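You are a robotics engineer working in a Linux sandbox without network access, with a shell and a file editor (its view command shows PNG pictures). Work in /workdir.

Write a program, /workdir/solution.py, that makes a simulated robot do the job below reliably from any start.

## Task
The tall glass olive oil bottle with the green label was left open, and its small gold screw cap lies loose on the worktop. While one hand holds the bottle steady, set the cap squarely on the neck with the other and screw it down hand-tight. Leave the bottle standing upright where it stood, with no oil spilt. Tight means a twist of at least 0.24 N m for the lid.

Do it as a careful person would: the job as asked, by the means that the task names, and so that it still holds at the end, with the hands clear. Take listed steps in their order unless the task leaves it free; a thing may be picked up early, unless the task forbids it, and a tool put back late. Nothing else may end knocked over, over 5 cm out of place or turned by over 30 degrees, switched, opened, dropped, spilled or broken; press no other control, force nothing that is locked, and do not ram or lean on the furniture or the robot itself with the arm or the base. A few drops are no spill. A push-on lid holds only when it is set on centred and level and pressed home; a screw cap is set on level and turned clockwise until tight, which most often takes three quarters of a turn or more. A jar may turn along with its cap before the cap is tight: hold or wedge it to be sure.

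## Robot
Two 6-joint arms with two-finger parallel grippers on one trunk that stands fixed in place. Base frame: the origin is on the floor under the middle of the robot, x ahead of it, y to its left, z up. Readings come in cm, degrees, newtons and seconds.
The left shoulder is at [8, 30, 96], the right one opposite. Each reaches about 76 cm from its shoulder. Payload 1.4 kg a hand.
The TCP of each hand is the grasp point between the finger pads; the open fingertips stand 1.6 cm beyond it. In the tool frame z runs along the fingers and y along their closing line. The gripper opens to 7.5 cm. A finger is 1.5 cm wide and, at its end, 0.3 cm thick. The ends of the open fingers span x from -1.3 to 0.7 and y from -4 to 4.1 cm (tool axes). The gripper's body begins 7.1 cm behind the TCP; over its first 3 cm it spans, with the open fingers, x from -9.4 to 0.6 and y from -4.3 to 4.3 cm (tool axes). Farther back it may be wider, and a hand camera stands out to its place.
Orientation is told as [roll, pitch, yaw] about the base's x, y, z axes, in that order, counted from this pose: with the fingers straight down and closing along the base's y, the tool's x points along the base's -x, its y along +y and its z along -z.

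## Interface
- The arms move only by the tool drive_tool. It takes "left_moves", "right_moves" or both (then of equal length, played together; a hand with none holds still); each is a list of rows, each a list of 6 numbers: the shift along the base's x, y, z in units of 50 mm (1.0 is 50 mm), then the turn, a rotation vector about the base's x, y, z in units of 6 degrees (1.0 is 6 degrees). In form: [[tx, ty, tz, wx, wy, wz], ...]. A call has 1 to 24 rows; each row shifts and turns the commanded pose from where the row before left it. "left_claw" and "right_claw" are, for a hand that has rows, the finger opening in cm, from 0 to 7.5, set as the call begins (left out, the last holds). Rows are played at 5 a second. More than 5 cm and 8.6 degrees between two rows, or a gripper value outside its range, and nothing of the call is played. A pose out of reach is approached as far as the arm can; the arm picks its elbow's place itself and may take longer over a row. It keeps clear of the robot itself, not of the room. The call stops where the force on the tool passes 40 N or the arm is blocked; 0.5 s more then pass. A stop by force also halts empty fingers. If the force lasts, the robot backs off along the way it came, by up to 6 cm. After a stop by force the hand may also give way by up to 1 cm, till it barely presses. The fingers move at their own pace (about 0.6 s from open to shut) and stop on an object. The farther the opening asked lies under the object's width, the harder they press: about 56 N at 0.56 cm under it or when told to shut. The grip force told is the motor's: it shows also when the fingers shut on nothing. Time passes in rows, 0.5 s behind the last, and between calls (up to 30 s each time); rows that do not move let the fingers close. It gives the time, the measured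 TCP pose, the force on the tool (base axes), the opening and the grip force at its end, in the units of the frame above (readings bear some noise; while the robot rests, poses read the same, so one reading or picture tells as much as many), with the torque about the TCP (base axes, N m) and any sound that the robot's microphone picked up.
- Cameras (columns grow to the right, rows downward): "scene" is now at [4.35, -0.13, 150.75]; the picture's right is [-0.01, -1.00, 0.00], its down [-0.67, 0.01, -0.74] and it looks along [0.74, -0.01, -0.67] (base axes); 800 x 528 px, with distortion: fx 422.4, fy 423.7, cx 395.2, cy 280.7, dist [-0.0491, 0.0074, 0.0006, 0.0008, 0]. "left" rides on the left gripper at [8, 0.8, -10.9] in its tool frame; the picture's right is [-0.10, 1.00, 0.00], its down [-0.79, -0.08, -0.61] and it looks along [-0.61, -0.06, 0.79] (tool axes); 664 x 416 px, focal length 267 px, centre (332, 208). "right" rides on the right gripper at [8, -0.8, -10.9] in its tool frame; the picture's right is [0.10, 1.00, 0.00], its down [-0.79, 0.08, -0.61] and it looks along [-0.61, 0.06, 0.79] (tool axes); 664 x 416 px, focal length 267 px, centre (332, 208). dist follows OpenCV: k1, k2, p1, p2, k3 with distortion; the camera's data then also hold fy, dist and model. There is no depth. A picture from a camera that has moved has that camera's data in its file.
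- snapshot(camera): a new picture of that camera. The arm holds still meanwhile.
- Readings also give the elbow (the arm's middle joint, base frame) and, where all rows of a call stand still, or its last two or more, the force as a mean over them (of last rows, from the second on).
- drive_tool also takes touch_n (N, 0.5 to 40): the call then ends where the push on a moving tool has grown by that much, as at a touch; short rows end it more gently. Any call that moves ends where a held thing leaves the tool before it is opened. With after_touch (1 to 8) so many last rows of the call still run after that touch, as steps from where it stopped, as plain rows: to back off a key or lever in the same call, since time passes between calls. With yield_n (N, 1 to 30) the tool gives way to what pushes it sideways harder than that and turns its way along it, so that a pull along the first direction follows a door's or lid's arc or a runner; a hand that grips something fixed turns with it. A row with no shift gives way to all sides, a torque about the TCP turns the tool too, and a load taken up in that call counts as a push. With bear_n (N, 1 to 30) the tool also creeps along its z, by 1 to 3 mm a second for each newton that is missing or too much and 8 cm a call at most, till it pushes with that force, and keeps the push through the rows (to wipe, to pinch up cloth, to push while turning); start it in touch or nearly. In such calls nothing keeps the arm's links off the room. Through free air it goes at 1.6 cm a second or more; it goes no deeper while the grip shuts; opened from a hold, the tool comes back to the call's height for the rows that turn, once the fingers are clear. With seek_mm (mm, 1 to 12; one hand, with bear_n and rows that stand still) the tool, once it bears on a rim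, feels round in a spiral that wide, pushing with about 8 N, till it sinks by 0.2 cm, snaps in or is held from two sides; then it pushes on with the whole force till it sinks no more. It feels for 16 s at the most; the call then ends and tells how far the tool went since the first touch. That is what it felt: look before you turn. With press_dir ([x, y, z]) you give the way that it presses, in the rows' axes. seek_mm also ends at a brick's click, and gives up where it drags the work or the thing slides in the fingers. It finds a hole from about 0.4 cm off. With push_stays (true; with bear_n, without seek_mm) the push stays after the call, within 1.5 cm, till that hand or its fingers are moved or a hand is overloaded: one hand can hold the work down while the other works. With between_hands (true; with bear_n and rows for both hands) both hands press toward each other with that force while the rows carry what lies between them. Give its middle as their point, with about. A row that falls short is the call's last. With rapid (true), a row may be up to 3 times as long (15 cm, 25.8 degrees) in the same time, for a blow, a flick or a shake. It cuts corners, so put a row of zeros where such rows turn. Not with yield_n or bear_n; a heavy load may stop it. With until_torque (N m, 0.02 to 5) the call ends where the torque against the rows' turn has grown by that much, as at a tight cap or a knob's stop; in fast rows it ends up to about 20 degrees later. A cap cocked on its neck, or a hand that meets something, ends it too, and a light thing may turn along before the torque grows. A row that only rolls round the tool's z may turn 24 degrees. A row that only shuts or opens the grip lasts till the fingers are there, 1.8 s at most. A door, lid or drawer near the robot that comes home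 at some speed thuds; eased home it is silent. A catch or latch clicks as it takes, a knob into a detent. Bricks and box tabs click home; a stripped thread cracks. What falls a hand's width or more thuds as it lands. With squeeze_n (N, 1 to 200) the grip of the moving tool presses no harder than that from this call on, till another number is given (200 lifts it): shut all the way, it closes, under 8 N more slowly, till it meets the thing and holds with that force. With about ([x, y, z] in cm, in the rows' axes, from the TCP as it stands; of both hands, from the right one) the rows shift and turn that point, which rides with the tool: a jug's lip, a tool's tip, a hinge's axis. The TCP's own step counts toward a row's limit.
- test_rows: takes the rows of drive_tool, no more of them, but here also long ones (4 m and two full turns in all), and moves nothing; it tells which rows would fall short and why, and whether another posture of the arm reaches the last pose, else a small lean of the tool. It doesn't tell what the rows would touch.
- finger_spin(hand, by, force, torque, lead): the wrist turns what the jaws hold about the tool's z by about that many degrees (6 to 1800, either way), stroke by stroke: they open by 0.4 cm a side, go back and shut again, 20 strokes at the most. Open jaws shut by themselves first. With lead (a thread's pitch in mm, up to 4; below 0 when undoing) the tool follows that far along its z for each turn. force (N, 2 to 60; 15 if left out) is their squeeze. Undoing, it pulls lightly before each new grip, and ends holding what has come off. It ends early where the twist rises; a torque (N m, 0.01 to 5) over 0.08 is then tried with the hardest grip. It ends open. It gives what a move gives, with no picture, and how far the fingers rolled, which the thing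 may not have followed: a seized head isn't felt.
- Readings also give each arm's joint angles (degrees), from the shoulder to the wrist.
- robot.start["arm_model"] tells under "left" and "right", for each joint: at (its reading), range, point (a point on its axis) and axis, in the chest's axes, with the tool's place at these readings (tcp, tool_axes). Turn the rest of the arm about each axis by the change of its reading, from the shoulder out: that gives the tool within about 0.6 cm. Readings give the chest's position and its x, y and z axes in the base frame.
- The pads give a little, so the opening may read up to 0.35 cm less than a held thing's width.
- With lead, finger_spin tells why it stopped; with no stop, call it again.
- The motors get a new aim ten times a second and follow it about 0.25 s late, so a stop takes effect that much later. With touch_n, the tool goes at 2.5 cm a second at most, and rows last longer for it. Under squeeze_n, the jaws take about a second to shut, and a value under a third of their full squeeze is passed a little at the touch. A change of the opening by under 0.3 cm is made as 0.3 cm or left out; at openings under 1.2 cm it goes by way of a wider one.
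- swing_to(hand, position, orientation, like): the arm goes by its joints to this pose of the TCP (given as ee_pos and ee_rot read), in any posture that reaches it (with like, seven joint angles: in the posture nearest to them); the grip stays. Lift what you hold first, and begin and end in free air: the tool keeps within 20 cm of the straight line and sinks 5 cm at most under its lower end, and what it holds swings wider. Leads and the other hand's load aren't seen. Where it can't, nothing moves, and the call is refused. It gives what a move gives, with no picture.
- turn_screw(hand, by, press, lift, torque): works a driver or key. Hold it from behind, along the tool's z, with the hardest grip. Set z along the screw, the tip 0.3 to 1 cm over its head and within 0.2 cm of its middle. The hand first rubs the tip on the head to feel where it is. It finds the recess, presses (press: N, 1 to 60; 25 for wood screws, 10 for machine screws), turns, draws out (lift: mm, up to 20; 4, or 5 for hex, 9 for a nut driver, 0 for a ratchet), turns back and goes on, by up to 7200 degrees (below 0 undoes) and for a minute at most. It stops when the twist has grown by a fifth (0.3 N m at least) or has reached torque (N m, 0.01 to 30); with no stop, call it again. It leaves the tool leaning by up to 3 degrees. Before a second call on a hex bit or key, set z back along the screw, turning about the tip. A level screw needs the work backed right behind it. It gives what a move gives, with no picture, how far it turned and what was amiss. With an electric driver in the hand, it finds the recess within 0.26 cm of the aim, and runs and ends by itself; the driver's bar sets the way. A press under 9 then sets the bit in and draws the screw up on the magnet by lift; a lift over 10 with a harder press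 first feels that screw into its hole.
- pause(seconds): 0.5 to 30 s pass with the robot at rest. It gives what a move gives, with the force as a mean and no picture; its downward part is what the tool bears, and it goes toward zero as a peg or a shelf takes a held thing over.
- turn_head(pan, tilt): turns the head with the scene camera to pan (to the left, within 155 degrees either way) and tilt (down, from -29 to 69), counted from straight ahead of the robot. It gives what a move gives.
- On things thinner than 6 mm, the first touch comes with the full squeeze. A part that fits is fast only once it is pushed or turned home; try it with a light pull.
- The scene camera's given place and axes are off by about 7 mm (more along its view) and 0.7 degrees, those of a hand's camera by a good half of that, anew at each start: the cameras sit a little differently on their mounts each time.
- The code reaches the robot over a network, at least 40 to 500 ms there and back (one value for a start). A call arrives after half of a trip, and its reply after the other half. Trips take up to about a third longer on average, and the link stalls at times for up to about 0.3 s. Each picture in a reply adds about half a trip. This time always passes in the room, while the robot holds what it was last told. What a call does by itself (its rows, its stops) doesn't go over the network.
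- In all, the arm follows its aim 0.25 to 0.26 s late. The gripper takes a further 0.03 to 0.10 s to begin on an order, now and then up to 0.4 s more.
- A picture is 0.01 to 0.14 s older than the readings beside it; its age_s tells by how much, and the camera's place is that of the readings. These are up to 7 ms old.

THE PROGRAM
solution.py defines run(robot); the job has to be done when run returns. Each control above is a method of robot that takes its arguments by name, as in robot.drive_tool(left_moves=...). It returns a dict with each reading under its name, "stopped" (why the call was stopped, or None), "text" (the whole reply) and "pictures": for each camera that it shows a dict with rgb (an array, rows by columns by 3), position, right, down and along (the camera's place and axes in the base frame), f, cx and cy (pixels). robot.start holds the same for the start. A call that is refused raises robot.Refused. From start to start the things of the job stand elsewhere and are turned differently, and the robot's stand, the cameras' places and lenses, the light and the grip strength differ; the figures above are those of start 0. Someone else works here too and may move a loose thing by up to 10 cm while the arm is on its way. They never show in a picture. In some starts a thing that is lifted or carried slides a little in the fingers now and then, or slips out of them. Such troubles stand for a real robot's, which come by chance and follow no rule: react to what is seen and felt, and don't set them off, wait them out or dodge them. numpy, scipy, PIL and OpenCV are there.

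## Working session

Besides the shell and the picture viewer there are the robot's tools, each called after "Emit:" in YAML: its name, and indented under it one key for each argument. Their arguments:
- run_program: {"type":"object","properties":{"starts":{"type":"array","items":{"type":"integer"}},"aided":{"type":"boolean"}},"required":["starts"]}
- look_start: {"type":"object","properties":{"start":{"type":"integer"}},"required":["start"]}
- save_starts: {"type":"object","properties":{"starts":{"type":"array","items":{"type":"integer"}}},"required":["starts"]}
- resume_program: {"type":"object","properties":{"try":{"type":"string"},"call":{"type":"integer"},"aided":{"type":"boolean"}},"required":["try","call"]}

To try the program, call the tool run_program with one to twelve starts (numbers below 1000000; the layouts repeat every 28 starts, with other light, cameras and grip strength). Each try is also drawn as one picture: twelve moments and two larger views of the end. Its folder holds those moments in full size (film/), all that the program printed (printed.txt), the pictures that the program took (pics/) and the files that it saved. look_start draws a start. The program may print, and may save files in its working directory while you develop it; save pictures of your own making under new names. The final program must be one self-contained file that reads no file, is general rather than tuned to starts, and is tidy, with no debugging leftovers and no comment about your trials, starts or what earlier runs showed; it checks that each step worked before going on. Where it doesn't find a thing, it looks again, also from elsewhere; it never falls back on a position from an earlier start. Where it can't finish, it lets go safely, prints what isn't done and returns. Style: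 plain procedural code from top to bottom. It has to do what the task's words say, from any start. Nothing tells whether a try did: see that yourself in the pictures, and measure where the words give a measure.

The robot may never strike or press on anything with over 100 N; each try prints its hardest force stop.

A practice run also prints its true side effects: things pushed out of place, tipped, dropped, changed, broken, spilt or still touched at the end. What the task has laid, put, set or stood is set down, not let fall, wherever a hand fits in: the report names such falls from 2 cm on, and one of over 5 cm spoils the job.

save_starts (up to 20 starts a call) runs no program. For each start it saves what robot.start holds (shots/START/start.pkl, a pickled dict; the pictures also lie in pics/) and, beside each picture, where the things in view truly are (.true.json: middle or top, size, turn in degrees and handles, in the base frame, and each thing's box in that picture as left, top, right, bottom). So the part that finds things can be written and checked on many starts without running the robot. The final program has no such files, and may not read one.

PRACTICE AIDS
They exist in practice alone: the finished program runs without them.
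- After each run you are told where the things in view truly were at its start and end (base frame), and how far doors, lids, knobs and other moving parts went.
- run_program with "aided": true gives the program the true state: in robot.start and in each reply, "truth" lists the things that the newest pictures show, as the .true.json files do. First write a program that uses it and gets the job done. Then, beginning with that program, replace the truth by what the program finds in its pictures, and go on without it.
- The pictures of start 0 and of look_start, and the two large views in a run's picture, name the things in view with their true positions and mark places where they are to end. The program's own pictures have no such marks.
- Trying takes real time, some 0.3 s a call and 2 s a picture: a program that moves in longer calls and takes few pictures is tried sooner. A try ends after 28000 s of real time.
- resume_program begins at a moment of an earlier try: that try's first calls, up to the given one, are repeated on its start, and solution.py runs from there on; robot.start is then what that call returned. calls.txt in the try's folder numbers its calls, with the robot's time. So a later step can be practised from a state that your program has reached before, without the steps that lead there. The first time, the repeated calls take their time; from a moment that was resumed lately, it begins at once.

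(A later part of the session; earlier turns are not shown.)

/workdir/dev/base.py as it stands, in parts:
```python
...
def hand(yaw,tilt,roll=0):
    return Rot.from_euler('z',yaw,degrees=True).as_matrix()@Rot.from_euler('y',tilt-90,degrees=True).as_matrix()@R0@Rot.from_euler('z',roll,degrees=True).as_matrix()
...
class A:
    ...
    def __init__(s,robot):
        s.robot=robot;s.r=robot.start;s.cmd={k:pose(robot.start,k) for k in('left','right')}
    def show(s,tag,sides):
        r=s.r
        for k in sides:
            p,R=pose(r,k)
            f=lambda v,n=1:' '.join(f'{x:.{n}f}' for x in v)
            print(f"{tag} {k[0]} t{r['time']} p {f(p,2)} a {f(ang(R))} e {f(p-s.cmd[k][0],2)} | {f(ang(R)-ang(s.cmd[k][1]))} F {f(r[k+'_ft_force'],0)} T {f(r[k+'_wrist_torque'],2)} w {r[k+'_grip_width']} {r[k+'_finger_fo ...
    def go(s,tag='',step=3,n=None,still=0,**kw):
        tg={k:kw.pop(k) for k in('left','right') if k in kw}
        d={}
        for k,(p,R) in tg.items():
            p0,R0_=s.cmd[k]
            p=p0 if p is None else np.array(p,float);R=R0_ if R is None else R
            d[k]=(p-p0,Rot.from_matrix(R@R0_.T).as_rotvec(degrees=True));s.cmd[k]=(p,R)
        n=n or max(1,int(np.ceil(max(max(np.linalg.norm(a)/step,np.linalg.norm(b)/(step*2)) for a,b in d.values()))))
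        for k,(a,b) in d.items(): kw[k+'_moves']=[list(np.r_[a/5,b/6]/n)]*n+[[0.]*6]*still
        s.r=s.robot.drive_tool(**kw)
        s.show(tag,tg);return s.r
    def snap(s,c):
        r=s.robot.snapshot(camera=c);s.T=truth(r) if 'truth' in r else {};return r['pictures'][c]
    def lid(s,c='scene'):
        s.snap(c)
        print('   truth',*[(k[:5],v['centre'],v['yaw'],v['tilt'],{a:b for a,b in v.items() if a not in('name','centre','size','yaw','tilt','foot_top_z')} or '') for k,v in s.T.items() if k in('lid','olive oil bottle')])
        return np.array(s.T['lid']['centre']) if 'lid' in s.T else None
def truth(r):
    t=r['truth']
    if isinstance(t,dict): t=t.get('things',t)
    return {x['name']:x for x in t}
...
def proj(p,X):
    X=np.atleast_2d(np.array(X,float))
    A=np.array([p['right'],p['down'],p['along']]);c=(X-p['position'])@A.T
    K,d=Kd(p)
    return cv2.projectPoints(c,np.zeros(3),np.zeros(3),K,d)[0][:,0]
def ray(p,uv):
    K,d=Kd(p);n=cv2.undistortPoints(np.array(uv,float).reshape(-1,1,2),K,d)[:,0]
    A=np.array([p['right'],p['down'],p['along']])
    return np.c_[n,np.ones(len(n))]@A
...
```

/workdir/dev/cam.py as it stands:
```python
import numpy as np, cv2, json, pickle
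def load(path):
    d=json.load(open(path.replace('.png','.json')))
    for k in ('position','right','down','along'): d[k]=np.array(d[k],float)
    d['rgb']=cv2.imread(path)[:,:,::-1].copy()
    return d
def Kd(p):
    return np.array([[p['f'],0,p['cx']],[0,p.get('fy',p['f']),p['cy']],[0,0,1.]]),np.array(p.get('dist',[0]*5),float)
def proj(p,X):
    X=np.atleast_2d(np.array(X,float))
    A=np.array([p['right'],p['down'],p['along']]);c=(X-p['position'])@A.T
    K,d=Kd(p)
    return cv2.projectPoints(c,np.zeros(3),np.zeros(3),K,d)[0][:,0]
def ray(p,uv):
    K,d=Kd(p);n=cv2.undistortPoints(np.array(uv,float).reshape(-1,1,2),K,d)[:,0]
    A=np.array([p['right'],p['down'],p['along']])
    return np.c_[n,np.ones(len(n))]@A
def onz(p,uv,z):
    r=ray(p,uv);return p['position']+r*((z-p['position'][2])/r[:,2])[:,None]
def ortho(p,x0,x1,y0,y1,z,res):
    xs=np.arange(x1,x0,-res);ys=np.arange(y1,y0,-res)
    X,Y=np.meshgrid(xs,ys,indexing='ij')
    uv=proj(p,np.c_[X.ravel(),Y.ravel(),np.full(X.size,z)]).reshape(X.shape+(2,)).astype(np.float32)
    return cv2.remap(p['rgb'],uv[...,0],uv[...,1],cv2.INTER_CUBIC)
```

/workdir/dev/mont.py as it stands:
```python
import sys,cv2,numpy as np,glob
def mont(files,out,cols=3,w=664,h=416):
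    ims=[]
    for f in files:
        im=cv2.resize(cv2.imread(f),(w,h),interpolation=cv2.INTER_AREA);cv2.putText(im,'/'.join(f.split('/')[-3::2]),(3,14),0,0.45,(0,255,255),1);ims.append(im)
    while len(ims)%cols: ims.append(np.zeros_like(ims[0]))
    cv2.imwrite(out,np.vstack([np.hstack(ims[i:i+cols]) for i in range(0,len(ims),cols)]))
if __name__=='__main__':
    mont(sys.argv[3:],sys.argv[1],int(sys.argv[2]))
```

Emit:
run_program:
  starts: [9]
  aided: true

```text
start 9: the program ran to its end; ended at 55 s after 65 calls; force stops 0; side effects: oil is still touched; oil/cap is still touched; picture: runs/004_start9/film.png
truly, at the start (base frame, cm): olive oil bottle middle [57.0, 0.0, 105.4], turned -90.0 degrees; oven temperature dial middle [50.2, 53.0, 81.8], turned to 0.0 degrees (shut 0.0, open 260.0); lid middle [60.0, -14.0, 92.0], turned -90.0 degrees; top tool unit drawer middle [74.2, 14.9, 78.6], slid to 0.0 (shut 0.0, open 47.5); crockery cupboard door middle [54.4, -37.2, 51.4], turned to 0.0 degrees (shut 0.0, open 108.0); second tool unit drawer middle [74.2, 14.9, 64.1], slid to 0.0 (shut 0.0, open 47.5)
truly, at the end (base frame, cm): olive oil bottle middle [57.0, 0.3, 105.5], turned -93.0 degrees; lid middle [56.6, -1.1, 124.3], turned -74.0 degrees; top tool unit drawer middle [74.2, 14.9, 78.6], slid to 0.0 (shut 0.0, open 47.5); cooking spray can middle [86.5, 22.5, 100.1], turned -90.0 degrees; spray button middle [86.5, 22.5, 110.3], slid to -0.0 (shut 0.0, open 0.3); measuring jug middle [92.0, -18.0, 98.2], turned -70.0 degrees; silicone spatula middle [98.3, 10.0, 91.8], turned -10.0 degrees; second tool unit drawer middle [74.2, 14.9, 64.1], slid to 0.0 (shut 0.0, open 47.5)
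truly, parts that move: oven temperature dial turns from 0 (shut) to 260 (open) degrees: 0 at the start, 0 to 0 on the way, 0 at the end; top tool unit drawer slides from 0 (shut) to 475 (open) mm: 0 at the start, 0 to 0 on the way, 0 at the end; crockery cupboard door turns from 0 (shut) to 108 (open) degrees: 0 at the start, 0 to 0 on the way, 0 at the end; second tool unit drawer slides from 0 (shut) to 475 (open) mm: 0 at the start, 0 to 0 on the way, 0 at the end; spray button slides from 0 (shut) to 3 (open) mm: -0 at the start, -0 to -0 on the way, -0 at the end; kitchen scale tare button slides from 0 (shut) to 2 (open) mm: -0 at the start, -0 to -0 on the way, -0 at the end

dn-2 r t36.1 p 54.58 -14.42 94.21 a 16.9 -8.5 0.1 e 0.08 0.08 4.21 | 0.4 -1.9 -0.7 F -3 -0 3 T 0.00 0.00 -0.06 w 7.45 0.0  q 18.2 33.1 136.9 -88.5 91.4 -0.1 
dn-3 r t36.9 p 54.76 -14.36 94.23 a 16.8 -8.9 0.1 e 0.26 0.14 5.23 | 0.3 -2.3 -0.7 F -4 -1 3 T -0.07 0.14 -0.06 w 7.45 0.1  q 18.2 33.7 136.4 -88.9 91.4 -0.2 
   truth ('olive', [57.0, 0.0, 105.4], -90.0, 0, '')
rel r t37.9 p 54.82 -14.39 95.08 a 16.9 -6.9 0.0 e 0.32 0.11 3.58 | 0.4 -0.3 -0.7 F 0 1 -3 T 0.03 -0.10 -0.02 w 7.45 0.1  q 18.2 29.8 136.2 -83.0 91.3 -0.1 
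close r t41.5 p 54.79 -14.39 95.18 a 16.8 -6.5 0.2 e 0.29 0.11 3.68 | 0.3 0.1 -0.5 F -0 -0 0 T 0.02 -0.03 -0.03 w 2.93 20.0  
   truth ('olive', [57.0, 0.0, 105.4], -90.0, 0, '')
lift r t42.7 p 54.72 -14.44 100.37 a 16.8 -6.4 0.2 e 0.22 0.06 3.37 | 0.3 0.2 -0.5 F 1 0 -3 T 0.01 -0.11 -0.03 w 2.96 0.2  
   truth ('olive', [57.0, 0.0, 105.4], -90.0, 0, '') ('lid', [54.3, -14.7, 97.2], -88.0, 0, '')
lift r t44.4 p 54.91 -14.43 113.17 a 16.8 -6.3 0.2 e 0.41 0.07 3.17 | 0.3 0.3 -0.5 F -3 -0 -4 T -0.01 -0.12 0.00 w 2.93 19.8  
   truth ('olive', [57.0, 0.0, 105.4], -90.0, 0, '') ('lid', [54.3, -14.7, 110.2], -89.0, 0, '')
   true-read angles right [-0.81  3.33 -0.76] [0.11 0.13 0.24]
lift r t46.4 p 54.53 -14.53 127.18 a 16.9 -7.5 0.3 e 0.03 -0.03 4.18 | 0.4 -0.9 -0.5 F -2 -1 -4 T 0.02 -0.15 -0.02 w 2.93 20.1  
   truth ('olive', [57.0, 0.0, 105.4], -90.0, 0, '') ('lid', [53.9, -14.9, 124.2], -89.0, 1, '')
   true-read angles right [-0.83  3.39 -0.79] [0.09 0.12 0.19]
over r t48.3 p 57.23 -0.26 127.44 a 30.5 -7.2 0.2 e 0.23 -0.26 4.44 | 0.0 -0.8 -0.5 F -8 -6 -8 T 0.05 -0.10 0.00 w 2.89 18.1  
   truth ('olive', [57.0, 0.0, 105.4], -90.0, 0, '') ('lid', [56.6, -1.1, 124.3], -74.0, 8, '')
   true-read angles right [-1.02  3.58 -0.8 ] [0.09 0.12 0.24]
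lh l t50.8 p 44.88 2.43 103.93 a -5.0 20.4 0.6 e -0.12 0.43 -0.07 | 0.0 0.4 0.6 F -3 6 -3 T 0.08 0.08 -0.10 w 7.49 0.1  
   true-read angles left [ 1.28 -0.46 -4.49] [0.1  0.17 0.34]
lh l t52.1 p 48.86 0.59 101.71 a -5.4 4.6 -0.6 e -0.14 -0.11 0.71 | -0.4 -0.4 -0.6 F -0 -0 4 T 0.00 0.10 -0.05 w 7.49 0.1  
   true-read angles left [ 0.9  -0.48 -5.16] [0.09 0.18 0.25]
lh l t53.5 p 56.68 0.20 101.42 a -4.8 4.4 -0.4 e -0.32 0.20 0.42 | 0.2 -0.6 -0.4 F -6 5 0 T -0.10 -0.08 0.04 w 7.49 0.0  
grip l t55.2 p 56.77 0.36 101.34 a -4.7 4.5 0.4 e -0.23 0.36 0.34 | 0.3 -0.5 0.4 F -4 4 -0 T 0.04 -0.03 -0.02 w 6.27 36.5  
   truth ('olive', [57.0, 0.3, 105.5], -93.0, 1, '') ('lid', [56.6, -1.1, 124.3], -74.0, 8, '')
```

```bash
cd /workdir/runs/004_start9; head -44 printed.txt | cut -c1-260; ls pics | grep png | tr '\n' ' '
```

```text
up l t1.8 p 38.00 27.95 104.50 a -0.8 70.5 -0.8 e 0.00 -0.05 -0.50 | -0.8 0.5 -0.8 F 2 0 -1 T -0.08 -0.07 0.02 w 7.49 0.2  
up r t1.8 p 37.92 -27.94 104.66 a 0.3 70.6 0.3 e -0.08 0.06 -0.34 | 0.3 0.6 0.3 F -2 -1 -3 T 0.01 -0.05 0.11 w 7.49 0.0  
fw l t3.8 p 42.01 25.18 108.00 a -14.7 40.4 -0.2 e 0.01 0.18 0.00 | 0.3 0.4 -0.2 F 3 -1 2 T 0.03 0.07 0.04 w 7.49 0.1  
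fw r t3.8 p 50.53 -17.06 102.59 a 16.3 39.6 0.2 e 0.12 -0.22 0.59 | -0.2 -0.4 0.2 F -0 -0 2 T 0.02 0.10 0.02 w 7.49 0.0  
   true-read angles right [-1.57  3.34 -1.77] [0.24 0.17 0.27]
over r t5.6 p 59.49 -14.26 95.11 a 16.5 38.5 0.2 e -0.51 -0.26 0.11 | -0.0 0.5 0.2 F -5 -2 -1 T 0.03 0.07 0.00 w 7.49 0.1  
dn1.5 r t6.9 p 60.01 -14.10 94.43 a 16.5 37.2 0.2 e 0.01 -0.10 0.93 | -0.1 -0.8 0.2 F 1 -0 2 T -0.01 0.03 0.00 w 7.49 0.1  q 16.4 30.5 87.6 9.1 89.9 0.1 
dn0.5 r t8.1 p 60.13 -13.99 93.93 a 16.6 36.5 0.2 e 0.13 0.01 1.43 | 0.1 -1.5 0.2 F -0 -0 4 T 0.09 0.20 0.07 w 7.49 0.0  q 16.4 30.8 88.9 6.9 89.9 0.1 
dn0 r t9.2 p 60.26 -13.92 93.91 a 16.7 36.0 0.3 e 0.26 0.08 1.91 | 0.2 -2.0 0.3 F -1 -1 5 T 0.04 0.18 0.10 w 7.49 0.0  q 16.4 30.8 89.2 5.9 89.8 0.1 
dn-0.5 r t10.4 p 60.39 -13.87 93.88 a 16.8 35.5 0.4 e 0.39 0.13 2.38 | 0.3 -2.5 0.4 F -2 -1 5 T 0.08 0.21 0.14 w 7.49 0.1  q 16.4 30.9 89.6 5.0 89.7 0.1 
dn-1 r t11.6 p 60.55 -13.77 93.84 a 16.8 34.9 0.3 e 0.55 0.23 2.84 | 0.3 -3.1 0.3 F -2 -2 7 T 0.12 0.22 0.15 w 7.49 0.0  q 16.5 31.0 89.9 3.9 89.7 0.2 
dn-1.5 r t12.8 p 60.73 -13.72 93.81 a 17.1 34.1 0.5 e 0.73 0.28 3.31 | 0.6 -3.9 0.5 F -2 0 7 T 0.09 0.21 0.16 w 7.49 0.0  q 16.4 31.1 90.5 2.6 89.4 0.1 
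dn-2 r t13.9 p 60.86 -13.63 93.80 a 17.2 33.4 0.6 e 0.86 0.37 3.80 | 0.7 -4.6 0.6 F -2 -1 7 T 0.14 0.20 0.17 w 7.49 0.1  q 16.4 31.1 90.9 1.4 89.4 0.2 
dn-3 r t15.1 p 61.16 -13.51 93.72 a 17.4 32.2 0.8 e 1.16 0.49 4.72 | 0.9 -5.8 0.8 F -4 -2 10 T 0.17 0.29 0.20 w 7.49 0.1  q 16.4 31.4 91.6 -0.8 89.2 0.2 
dn-4 r t16.3 p 61.56 -13.38 93.66 a 17.5 30.7 0.9 e 1.56 0.62 5.66 | 1.0 -7.3 0.9 F -5 -2 11 T 0.16 0.28 0.21 w 7.49 0.0  q 16.3 31.8 92.3 -3.4 88.9 0.3 
rel r t17.4 p 61.03 -13.56 93.91 a 16.8 33.6 0.7 e 1.03 0.44 1.91 | 0.3 -4.4 0.7 F -5 -2 0 T 0.10 -0.02 0.05 w 7.49 0.1  q 16.5 31.6 89.7 2.3 89.7 0.5 
close r t21.6 p 60.78 -13.17 93.90 a 17.8 34.2 0.9 e 0.78 0.83 1.90 | 1.3 -3.8 0.9 F 0 0 1 T 0.08 -0.01 0.02 w 3.04 12.1  
   truth ('olive', [57.0, 0.0, 105.4], -90.0, 0, '') ('lid', [59.8, -13.6, 92.0], -89.0, 0, '')
lift r t22.5 p 60.06 -13.49 94.01 a 17.7 37.7 0.8 e 0.06 0.51 -0.49 | 1.2 -0.3 0.8 F -4 -1 -4 T 0.04 -0.08 0.02 w 3.04 11.8  
   truth ('olive', [57.0, 0.0, 105.4], -90.0, 0, '') ('lid', [59.0, -13.9, 92.1], -89.0, 4, '')
carry r t23.6 p 54.59 -14.10 94.02 a 16.8 38.8 -0.2 e 0.09 -0.10 -0.48 | 0.3 0.8 -0.2 F 6 1 0 T 0.00 0.06 0.05 w 3.0 10.6  
   truth ('olive', [57.0, 0.0, 105.4], -90.0, 0, '') ('lid', [53.4, -14.9, 92.2], -89.0, 4, '')
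set r t24.9 p 55.33 -13.81 93.84 a 16.9 34.4 -0.0 e 0.83 0.19 2.34 | 0.4 -3.6 0.0 F -0 -1 5 T 0.00 0.17 0.07 w 3.0 10.9  
   truth ('olive', [57.0, 0.0, 105.4], -90.0, 0, '') ('lid', [54.3, -14.6, 92.0], -90.0, 2, '')
open r t26.4 p 55.44 -13.84 94.04 a 16.8 34.1 -0.1 e 0.94 0.16 2.54 | 0.3 -3.9 -0.1 F -1 -1 0 T 0.04 -0.02 0.02 w 7.45 0.1  
   truth ('olive', [57.0, 0.0, 105.4], -90.0, 0, '') ('lid', [54.5, -14.5, 92.0], -89.0, 0, '')
up r t27.5 p 54.31 -14.44 94.11 a 16.7 35.4 -0.1 e -0.19 0.06 -0.89 | 0.2 -2.6 -0.1 F 0 1 -3 T 0.02 -0.09 -0.05 w 7.45 0.1  
level r t29.5 p 54.54 -14.39 95.57 a 16.9 -7.2 -0.1 e 0.04 0.11 0.57 | 0.4 -4.2 -0.1 F -1 0 2 T -0.05 0.10 -0.03 w 7.45 0.0  
   true-read angles right [-0.49  3.59 -0.75] [0.21 0.22 0.5 ]
   truth ('olive', [57.0, 0.0, 105.4], -90.0, 0, '')
level r t30.5 p 54.58 -14.42 95.39 a 16.8 -9.2 0.1 e 0.08 0.08 0.39 | 0.3 -2.6 -0.7 F -1 0 3 T -0.07 0.06 0.00 w 7.45 0.0  
   true-read angles right [-0.94  3.42 -0.66] [0.22 0.23 0.37]
dn1 r t31.5 p 54.55 -14.39 94.97 a 16.9 -8.8 0.1 e 0.05 0.11 1.97 | 0.4 -2.2 -0.7 F -2 -0 3 T -0.04 0.06 0.00 w 7.45 0.0  q 18.3 31.7 136.9 -87.4 91.4 -0.2 
dn0 r t32.2 p 54.54 -14.41 94.69 a 16.8 -8.5 0.1 e 0.04 0.09 2.69 | 0.3 -1.9 -0.7 F -2 -0 3 T -0.06 0.01 -0.03 w 7.45 0.0  q 18.3 32.1 136.9 -87.5 91.4 -0.2 
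dn-0.5 r t33.4 p 54.56 -14.41 94.19 a 16.9 -8.1 0.0 e 0.06 0.09 2.69 | 0.4 -1.5 -0.7 F -3 -1 3 T -0.03 0.07 0.04 w 7.45 0.2  q 18.2 32.9 136.9 -87.9 91.4 -0.1 
dn-1 r t34.2 p 54.57 -14.41 94.19 a 16.8 -8.1 0.1 e 0.07 0.09 3.19 | 0.3 -1.5 -0.7 F -3 -0 2 T -0.04 0.00 -0.03 w 7.45 0.1  q 18.2 32.9 136.9 -87.9 91.4 -0.1 
dn-1.5 r t35.4 p 54.57 -14.42 94.21 a 16.9 -8.5 0.1 e 0.07 0.08 3.71 | 0.4 -1.9 -0.7 F -4 -1 4 T -0.05 -0.01 -0.07 w 7.45 0.0  q 18.2 33.1 136.9 -88.5 91.4 -0.1 
dn-2 r t36.1 p 54.58 -14.42 94.21 a 16.9 -8.5 0.1 e 0.08 0.08 4.21 | 0.4 -1.9 -0.7 F -3 -0 3 T 0.00 0.00 -0.06 w 7.45 0.0  q 18.2 33.1 136.9 -88.5 91.4 -0.1 
dn-3 r t36.9 p 54.76 -14.36 94.23 a 16.8 -8.9 0.1 e 0.26 0.14 5.23 | 0.3 -2.3 -0.7 F -4 -1 3 T -0.07 0.14 -0.06 w 7.45 0.1  q 18.2 33.7 136.4 -88.9 91.4 -0.2 
   truth ('olive', [57.0, 0.0, 105.4], -90.0, 0, '')
rel r t37.9 p 54.82 -14.39 95.08 a 16.9 -6.9 0.0 e 0.32 0.11 3.58 | 0.4 -0.3 -0.7 F 0 1 -3 T 0.03 -0.10 -0.02 w 7.45 0.1  q 18.2 29.8 136.2 -83.0 91.3 -0.1 
close r t41.5 p 54.79 -14.39 95.18 a 16.8 -6.5 0.2 e 0.29 0.11 3.68 | 0.3 0.1 -0.5 F -0 -0 0 T 0.02 -0.03 -0.03 w 2.93 20.0  
   truth ('olive', [57.0, 0.0, 105.4], -90.0, 0, '')
lift r t42.7 p 54.72 -14.44 100.37 a 16.8 -6.4 0.2 e 0.22 0.06 3.37 | 0.3 0.2 -0.5 F 1 0 -3 T 0.01 -0.11 -0.03 w 2.96 0.2  
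000_left.png 000_right.png 000_scene.png 003_right.png 006_right.png 017_right.png 021_right.png 024_right.png 026_right.png 028_right.png 030_right.png 034_right.png 035_scene.png 037_right.png 046_scene.png 047_left.png 050_scene.png 051_right.png 053_right.png 055_right.png 056_right.png 058_right.png 059_right.png 062_right.png 063_right.png 065_left.png 067_left.png 070_left.png 072_left.png 073_scene.png 
```

View /workdir/runs/004_start9/film.png

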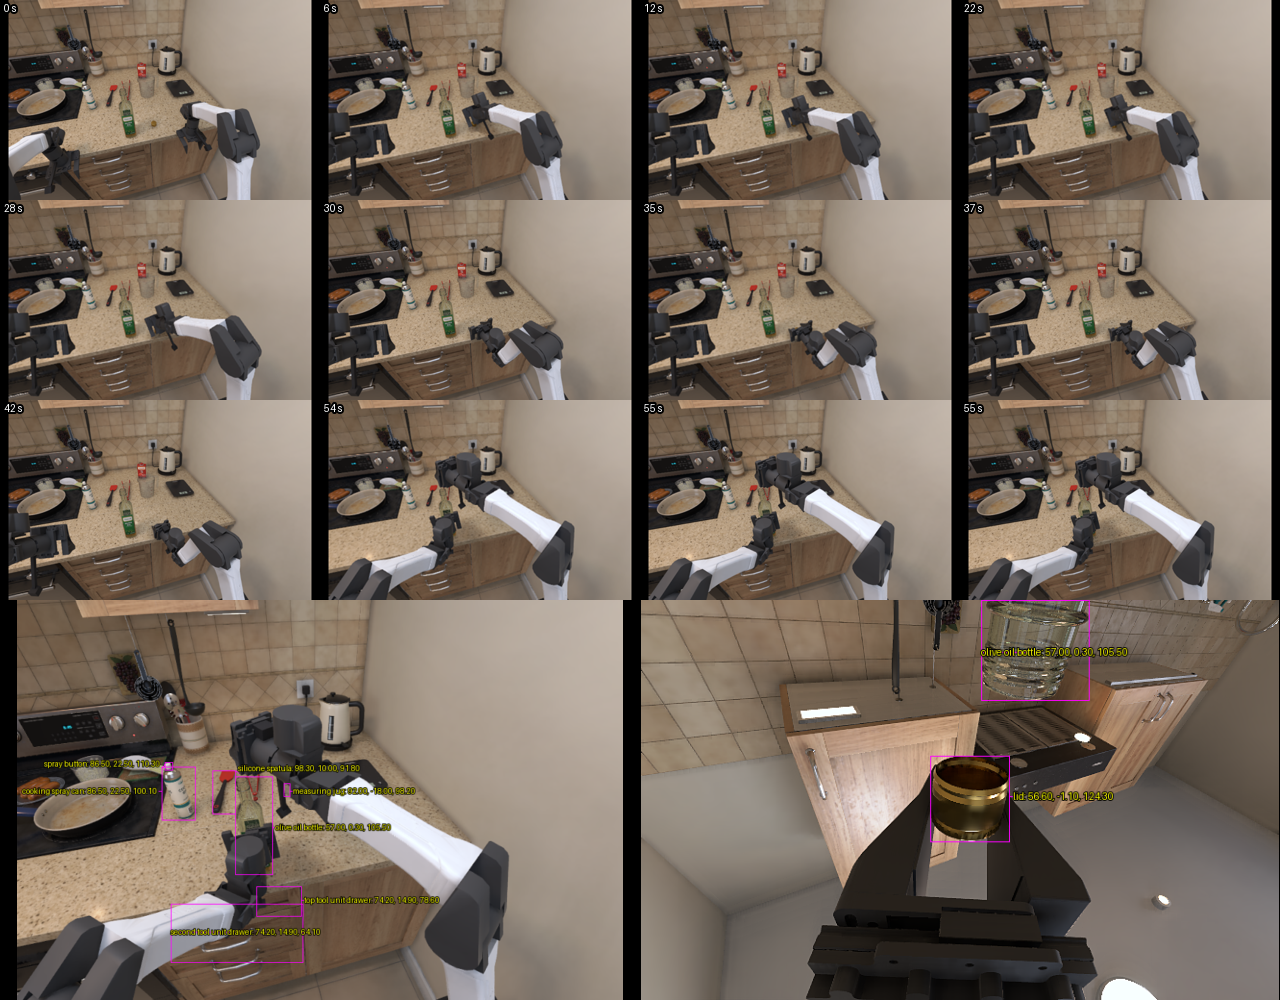

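```bash
cd /workdir/runs/004_start9/pics; python3 /workdir/dev/mont.py /tmp/a.png 3 003_right.png 006_right.png 021_right.png 034_right.png 056_right.png 062_right.png 065_left.png 067_left.png 072_left.png
```

```text
(no output)
```

View /tmp/a.png

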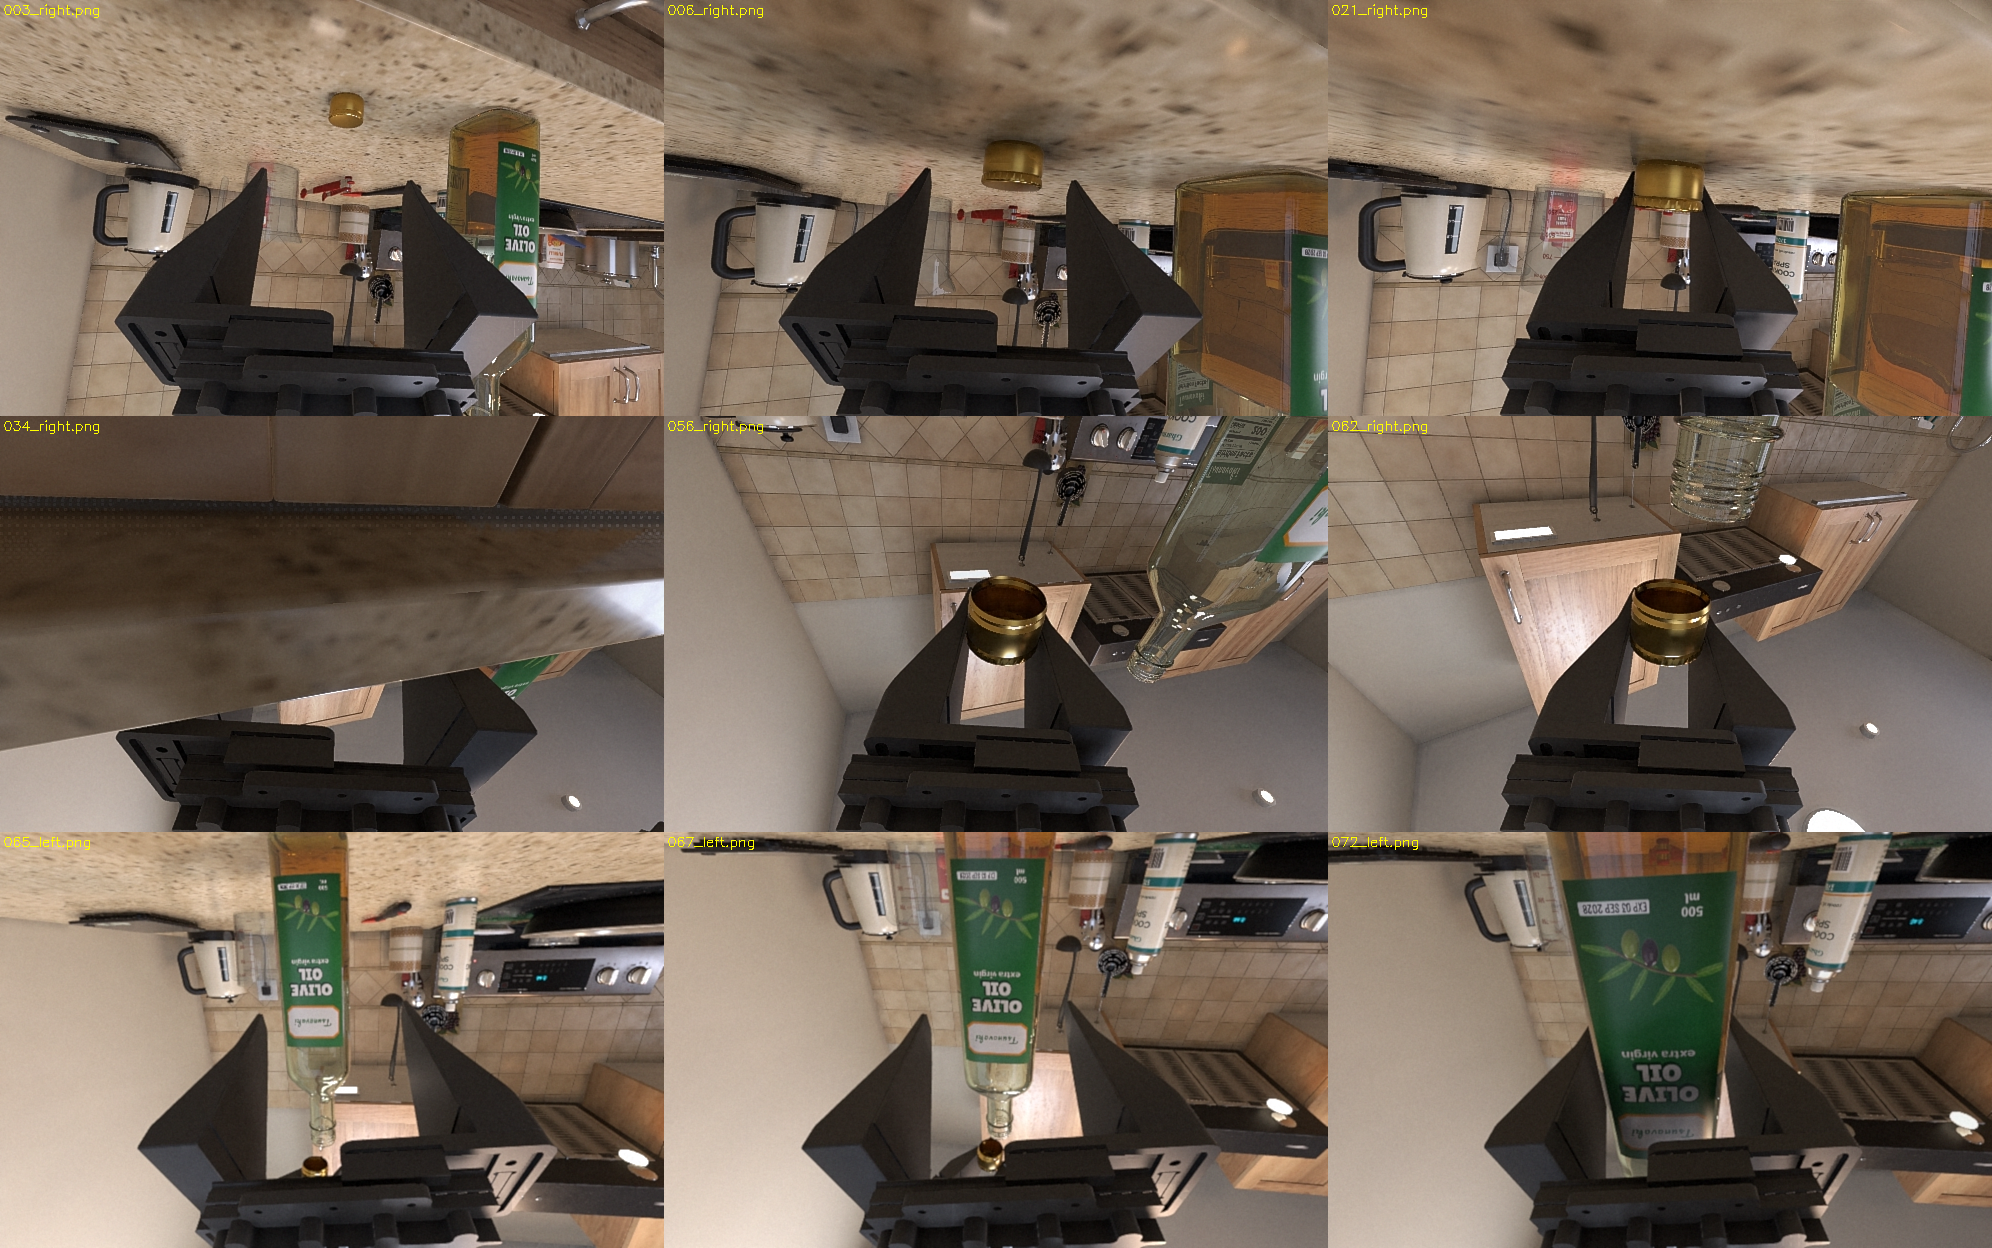

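```bash
cd /workdir/dev; python3 -c "
from cam import *
np.set_printoptions(suppress=True,precision=2,linewidth=200)
tiles=[]
for i in range(40):
    p=load(f'/workdir/shots/{i}/pics/000_scene.png')
    t={x['name']:x for x in json.load(open(f'/workdir/shots/{i}/pics/000_scene.true.json'))['things']}
    x0,y0,x1,y1=t['lid']['box'];cx,cy=(x0+x1)//2,(y0+y1)//2
    L=np.log(p['rgb'].astype(np.float32)+8)
    gb=L[...,1]-L[...,2];gr=L[...,1]-L[...,0]
    bx=t['olive oil bottle']['box']
    if i%4==0: print(i,'cap',np.median(gb[cy-3:cy+4,cx-3:cx+4]).round(2),np.median(gr[cy-3:cy+4,cx-3:cx+4]).round(2),'top',np.percentile(gb[cy-40:cy-15,cx-5:cx+30],[50,99]),np.percentile(gr[cy-40:cy-15,cx-5:cx+30],[50,99]),'label',np.percentile(gr[bx[1]:bx[3],bx[0]:bx[2]],[80,90,95]))
    if i%4==1 or i==4 or i==31:
        mx=(bx[0]+bx[2])//2;y=min(bx[3]+15,528)
        s=np.s_[y-130:y,mx-45:mx+95]
        g=lambda a:cv2.cvtColor(np.clip(a*200,0,255).astype(np.uint8),cv2.COLOR_GRAY2RGB)
        tiles.append(np.vstack([p['rgb'][s],g(gb[s]),g(gr[s]+.3)]))
cv2.imwrite('/tmp/a.png',cv2.resize(np.vstack([np.hstack(tiles[:6]),np.hstack(tiles[6:12])]),None,fx=1.6,fy=1.6)[:,:,::-1])
"
```

```text
0 cap 0.74 -0.25 top [0.17 0.22] [-0.11 -0.08] label [0.1  0.45 0.65]
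4 cap 0.82 -0.37 top [0.28 0.37] [-0.23 -0.2 ] label [-0.15 -0.03  0.17]
8 cap 0.78 -0.31 top [0.23 0.29] [-0.15 -0.14] label [0.12 0.47 0.63]
12 cap 0.77 -0.28 top [0.21 0.29] [-0.12 -0.1 ] label [0.16 0.52 0.68]
16 cap 0.74 -0.25 top [0.19 0.23] [-0.1  -0.08] label [0.19 0.5  0.69]
20 cap 0.74 -0.26 top [0.21 0.26] [-0.11 -0.09] label [0.15 0.47 0.67]
24 cap 0.76 -0.23 top [0.22 0.28] [-0.1  -0.08] label [0.05 0.22 0.37]
28 cap 0.82 -0.34 top [0.26 0.36] [-0.18 -0.16] label [0.07 0.43 0.59]
32 cap 0.77 -0.27 top [0.15 0.21] [-0.05 -0.03] label [0.05 0.25 0.47]
36 cap 0.74 -0.25 top [0.18 0.23] [-0.1  -0.08] label [0.14 0.43 0.62]
```

View /tmp/a.png

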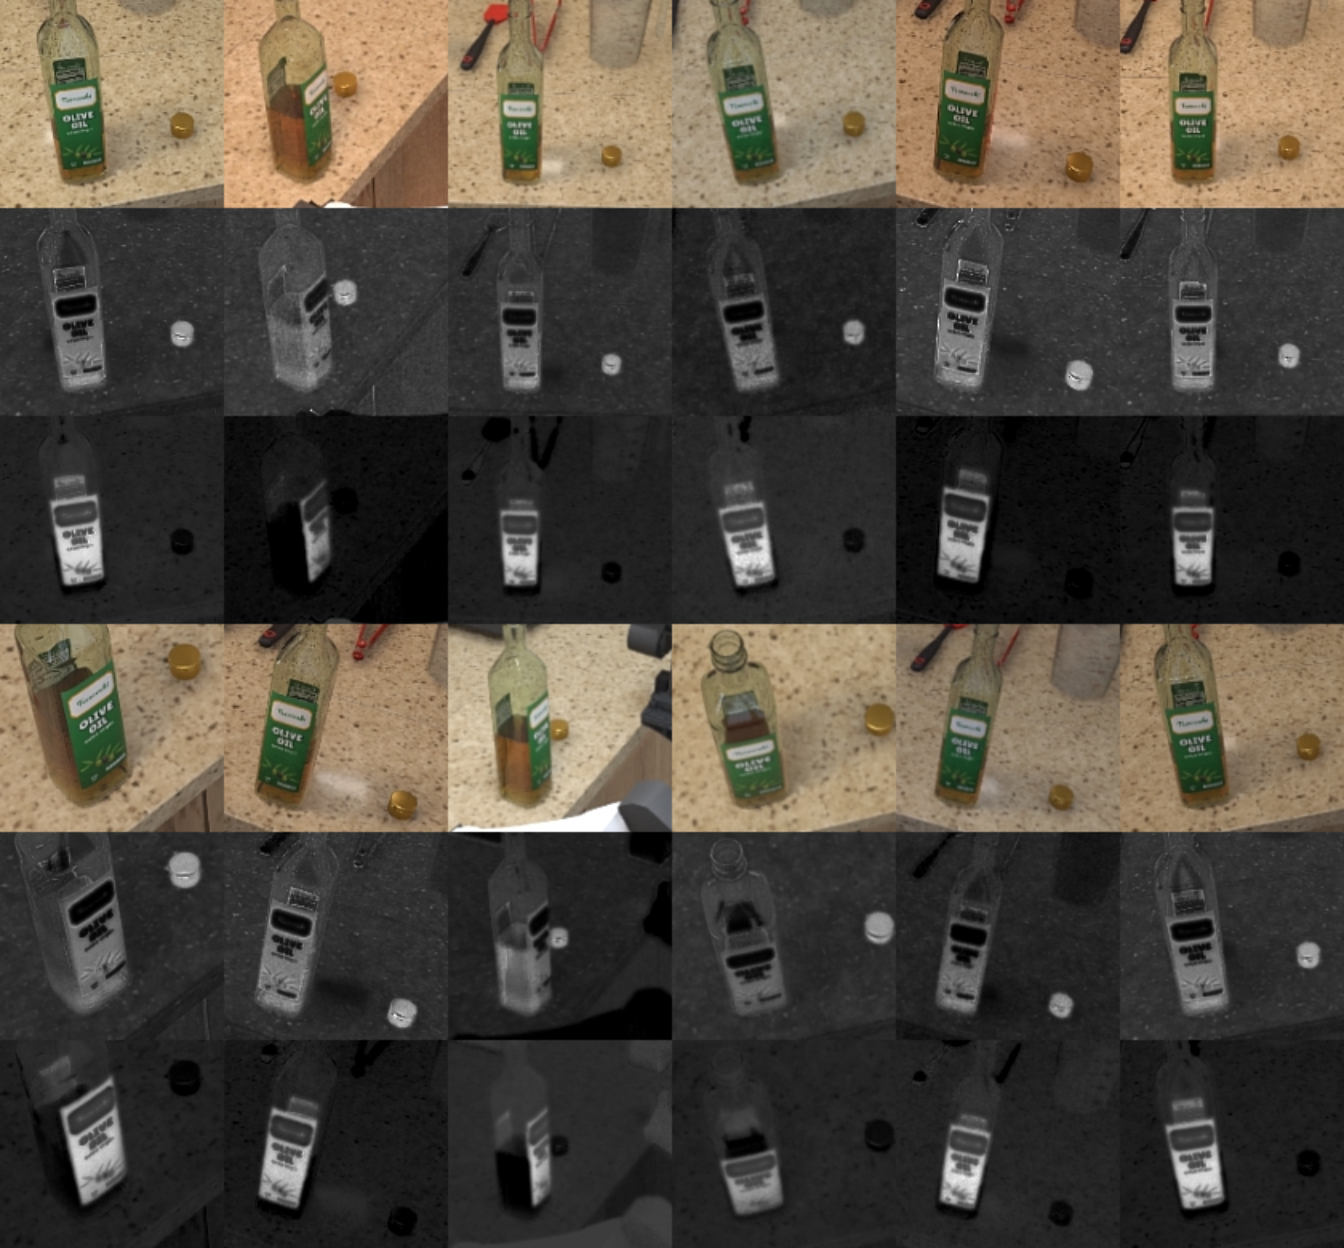

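```bash
cd /workdir; python3 - <<'E'
s=open('dev/base.py').read()
s=s.replace("s.show(tag,tg);return s.r","s.show(tag,tg);s.log.append(dict(kind='move',tag=tag,r={k:v for k,v in s.r.items() if k!='pictures'},cmd=dict(s.cmd),sides=list(tg)));return s.r")
s=s.replace("s.robot=robot;","s.robot=robot;s.log=[dict(kind='start',r=robot.start)];")
s=s.replace("else {};return r['pictures'][c]","else {};s.log.append(dict(kind='pic',cam=c,p=r['pictures'][c],r={k:v for k,v in s.r.items() if k!='pictures'},T=s.T));return r['pictures'][c]")
s+='''
def gold_pos(p,guess):
    L=np.log(cv2.GaussianBlur(p['rgb'],(0,0),0.8).astype(np.float32)+8)
    gb=L[...,1]-L[...,2];gr=L[...,1]-L[...,0]
    m=((gb>0.58)&(gr<0)&(gr>-0.5)).astype(np.uint8)
    m=cv2.morphologyEx(cv2.morphologyEx(m,cv2.MORPH_OPEN,np.ones((3,3))),cv2.MORPH_CLOSE,np.ones((5,5)))
    n,lab,st,ce=cv2.connectedComponentsWithStats(m)
    uv=proj(p,guess)[0];d=np.linalg.norm(ce-uv,axis=1)+1e4*(st[:,4]<100)+1e4*(np.arange(n)==0);k=d.argmin()
    r=ray(p,ce[k])[0]
    return p['position']+r*3.25*p['f']/st[k,2]
def azim(side,p):
    return np.degrees(np.arctan2(p[1]-(30 if side=='left' else -30),p[0]-6))
def uvec(az): return np.array([np.cos(np.radians(az)),np.sin(np.radians(az)),0])
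'''
open('dev/base.py','w').write(s)
E
cat > dev/e3.py <<'E'
def run(robot):
    a=A(robot)
    try: go(a,robot)
    finally: pickle.dump(a.log,open('log.pkl','wb'))
def go(a,robot):
    T=truth(robot.start)
    b=np.array(T['olive oil bottle']['centre']);c=np.array(T['lid']['centre'])
    a.go('up',left=((36,28,105),hand(0,70)),right=((36,-28,105),hand(0,70)))
    a.snap('left');a.snap('right')
    az=azim('right',c);u=uvec(az)
    al=azim('left',b);ar=azim('right',b)
    a.go('fw',left=(b-20*uvec(al)+(0,0,4),hand(al,35)),right=(c-14*u+(0,0,14),hand(az,40)))
    a.snap('left');c1=gold_pos(a.snap('right'),c)
    a.go('near',right=(c1-4*u+(0,0,5),hand(az,35)));c2=gold_pos(a.snap('right'),c1);print(c,c1,c2)
    a.go('over',right=(c2+(0,0,2),hand(az,32)));a.snap('right')
    a.go('dn',right=(c2+(0,0,-1),None),still=2);a.snap('right')
    a.go('close',right=(None,None),right_claw=0,squeeze_n=30,still=2);a.lid('right')
    a.go('lift',right=(c2+(0,0,5),None));a.lid('right')
    for dx,dy,z,y,t,r in [(-3,0,104,0,30,0),(-5,0,104,0,10,0),(-5,0,104,0,-5,0),(-5,0,112,25,0,0),(-5,0,112,-25,0,0),(-5,0,122,-25,0,0),(-5,0,122,0,0,0),(-5,0,122,25,0,0),(-15,0,122,0,20,0),(-15,0,122,0,20,25),(-15,0,122,0,20,-25),(-15,-10,112,0,40,0),(-12,0,126,0,-10,0)]:
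        p=np.array([c[0]+dx,c[1]+dy,z]);a.go('p',right=(p,hand(azim('right',p)+y,t,r)));a.lid('right')
    a.go('away',right=((42,-28,110),hand(0,20)))
    for d,z,y,t in [(14,106,0,20),(10,102,15,5),(12,116,0,5),(8,122,0,0),(1,124,0,-5),(1,124,25,-5),(1,124,-25,-5),(1,124,0,-5)]:
        p=np.array([b[0],b[1],z])-d*uvec(al+y);a.go('l',left=(p,hand(al+y,t)));a.snap('left')
E
cat dev/base.py dev/e3.py > solution.py
```

```text
(no output)
```

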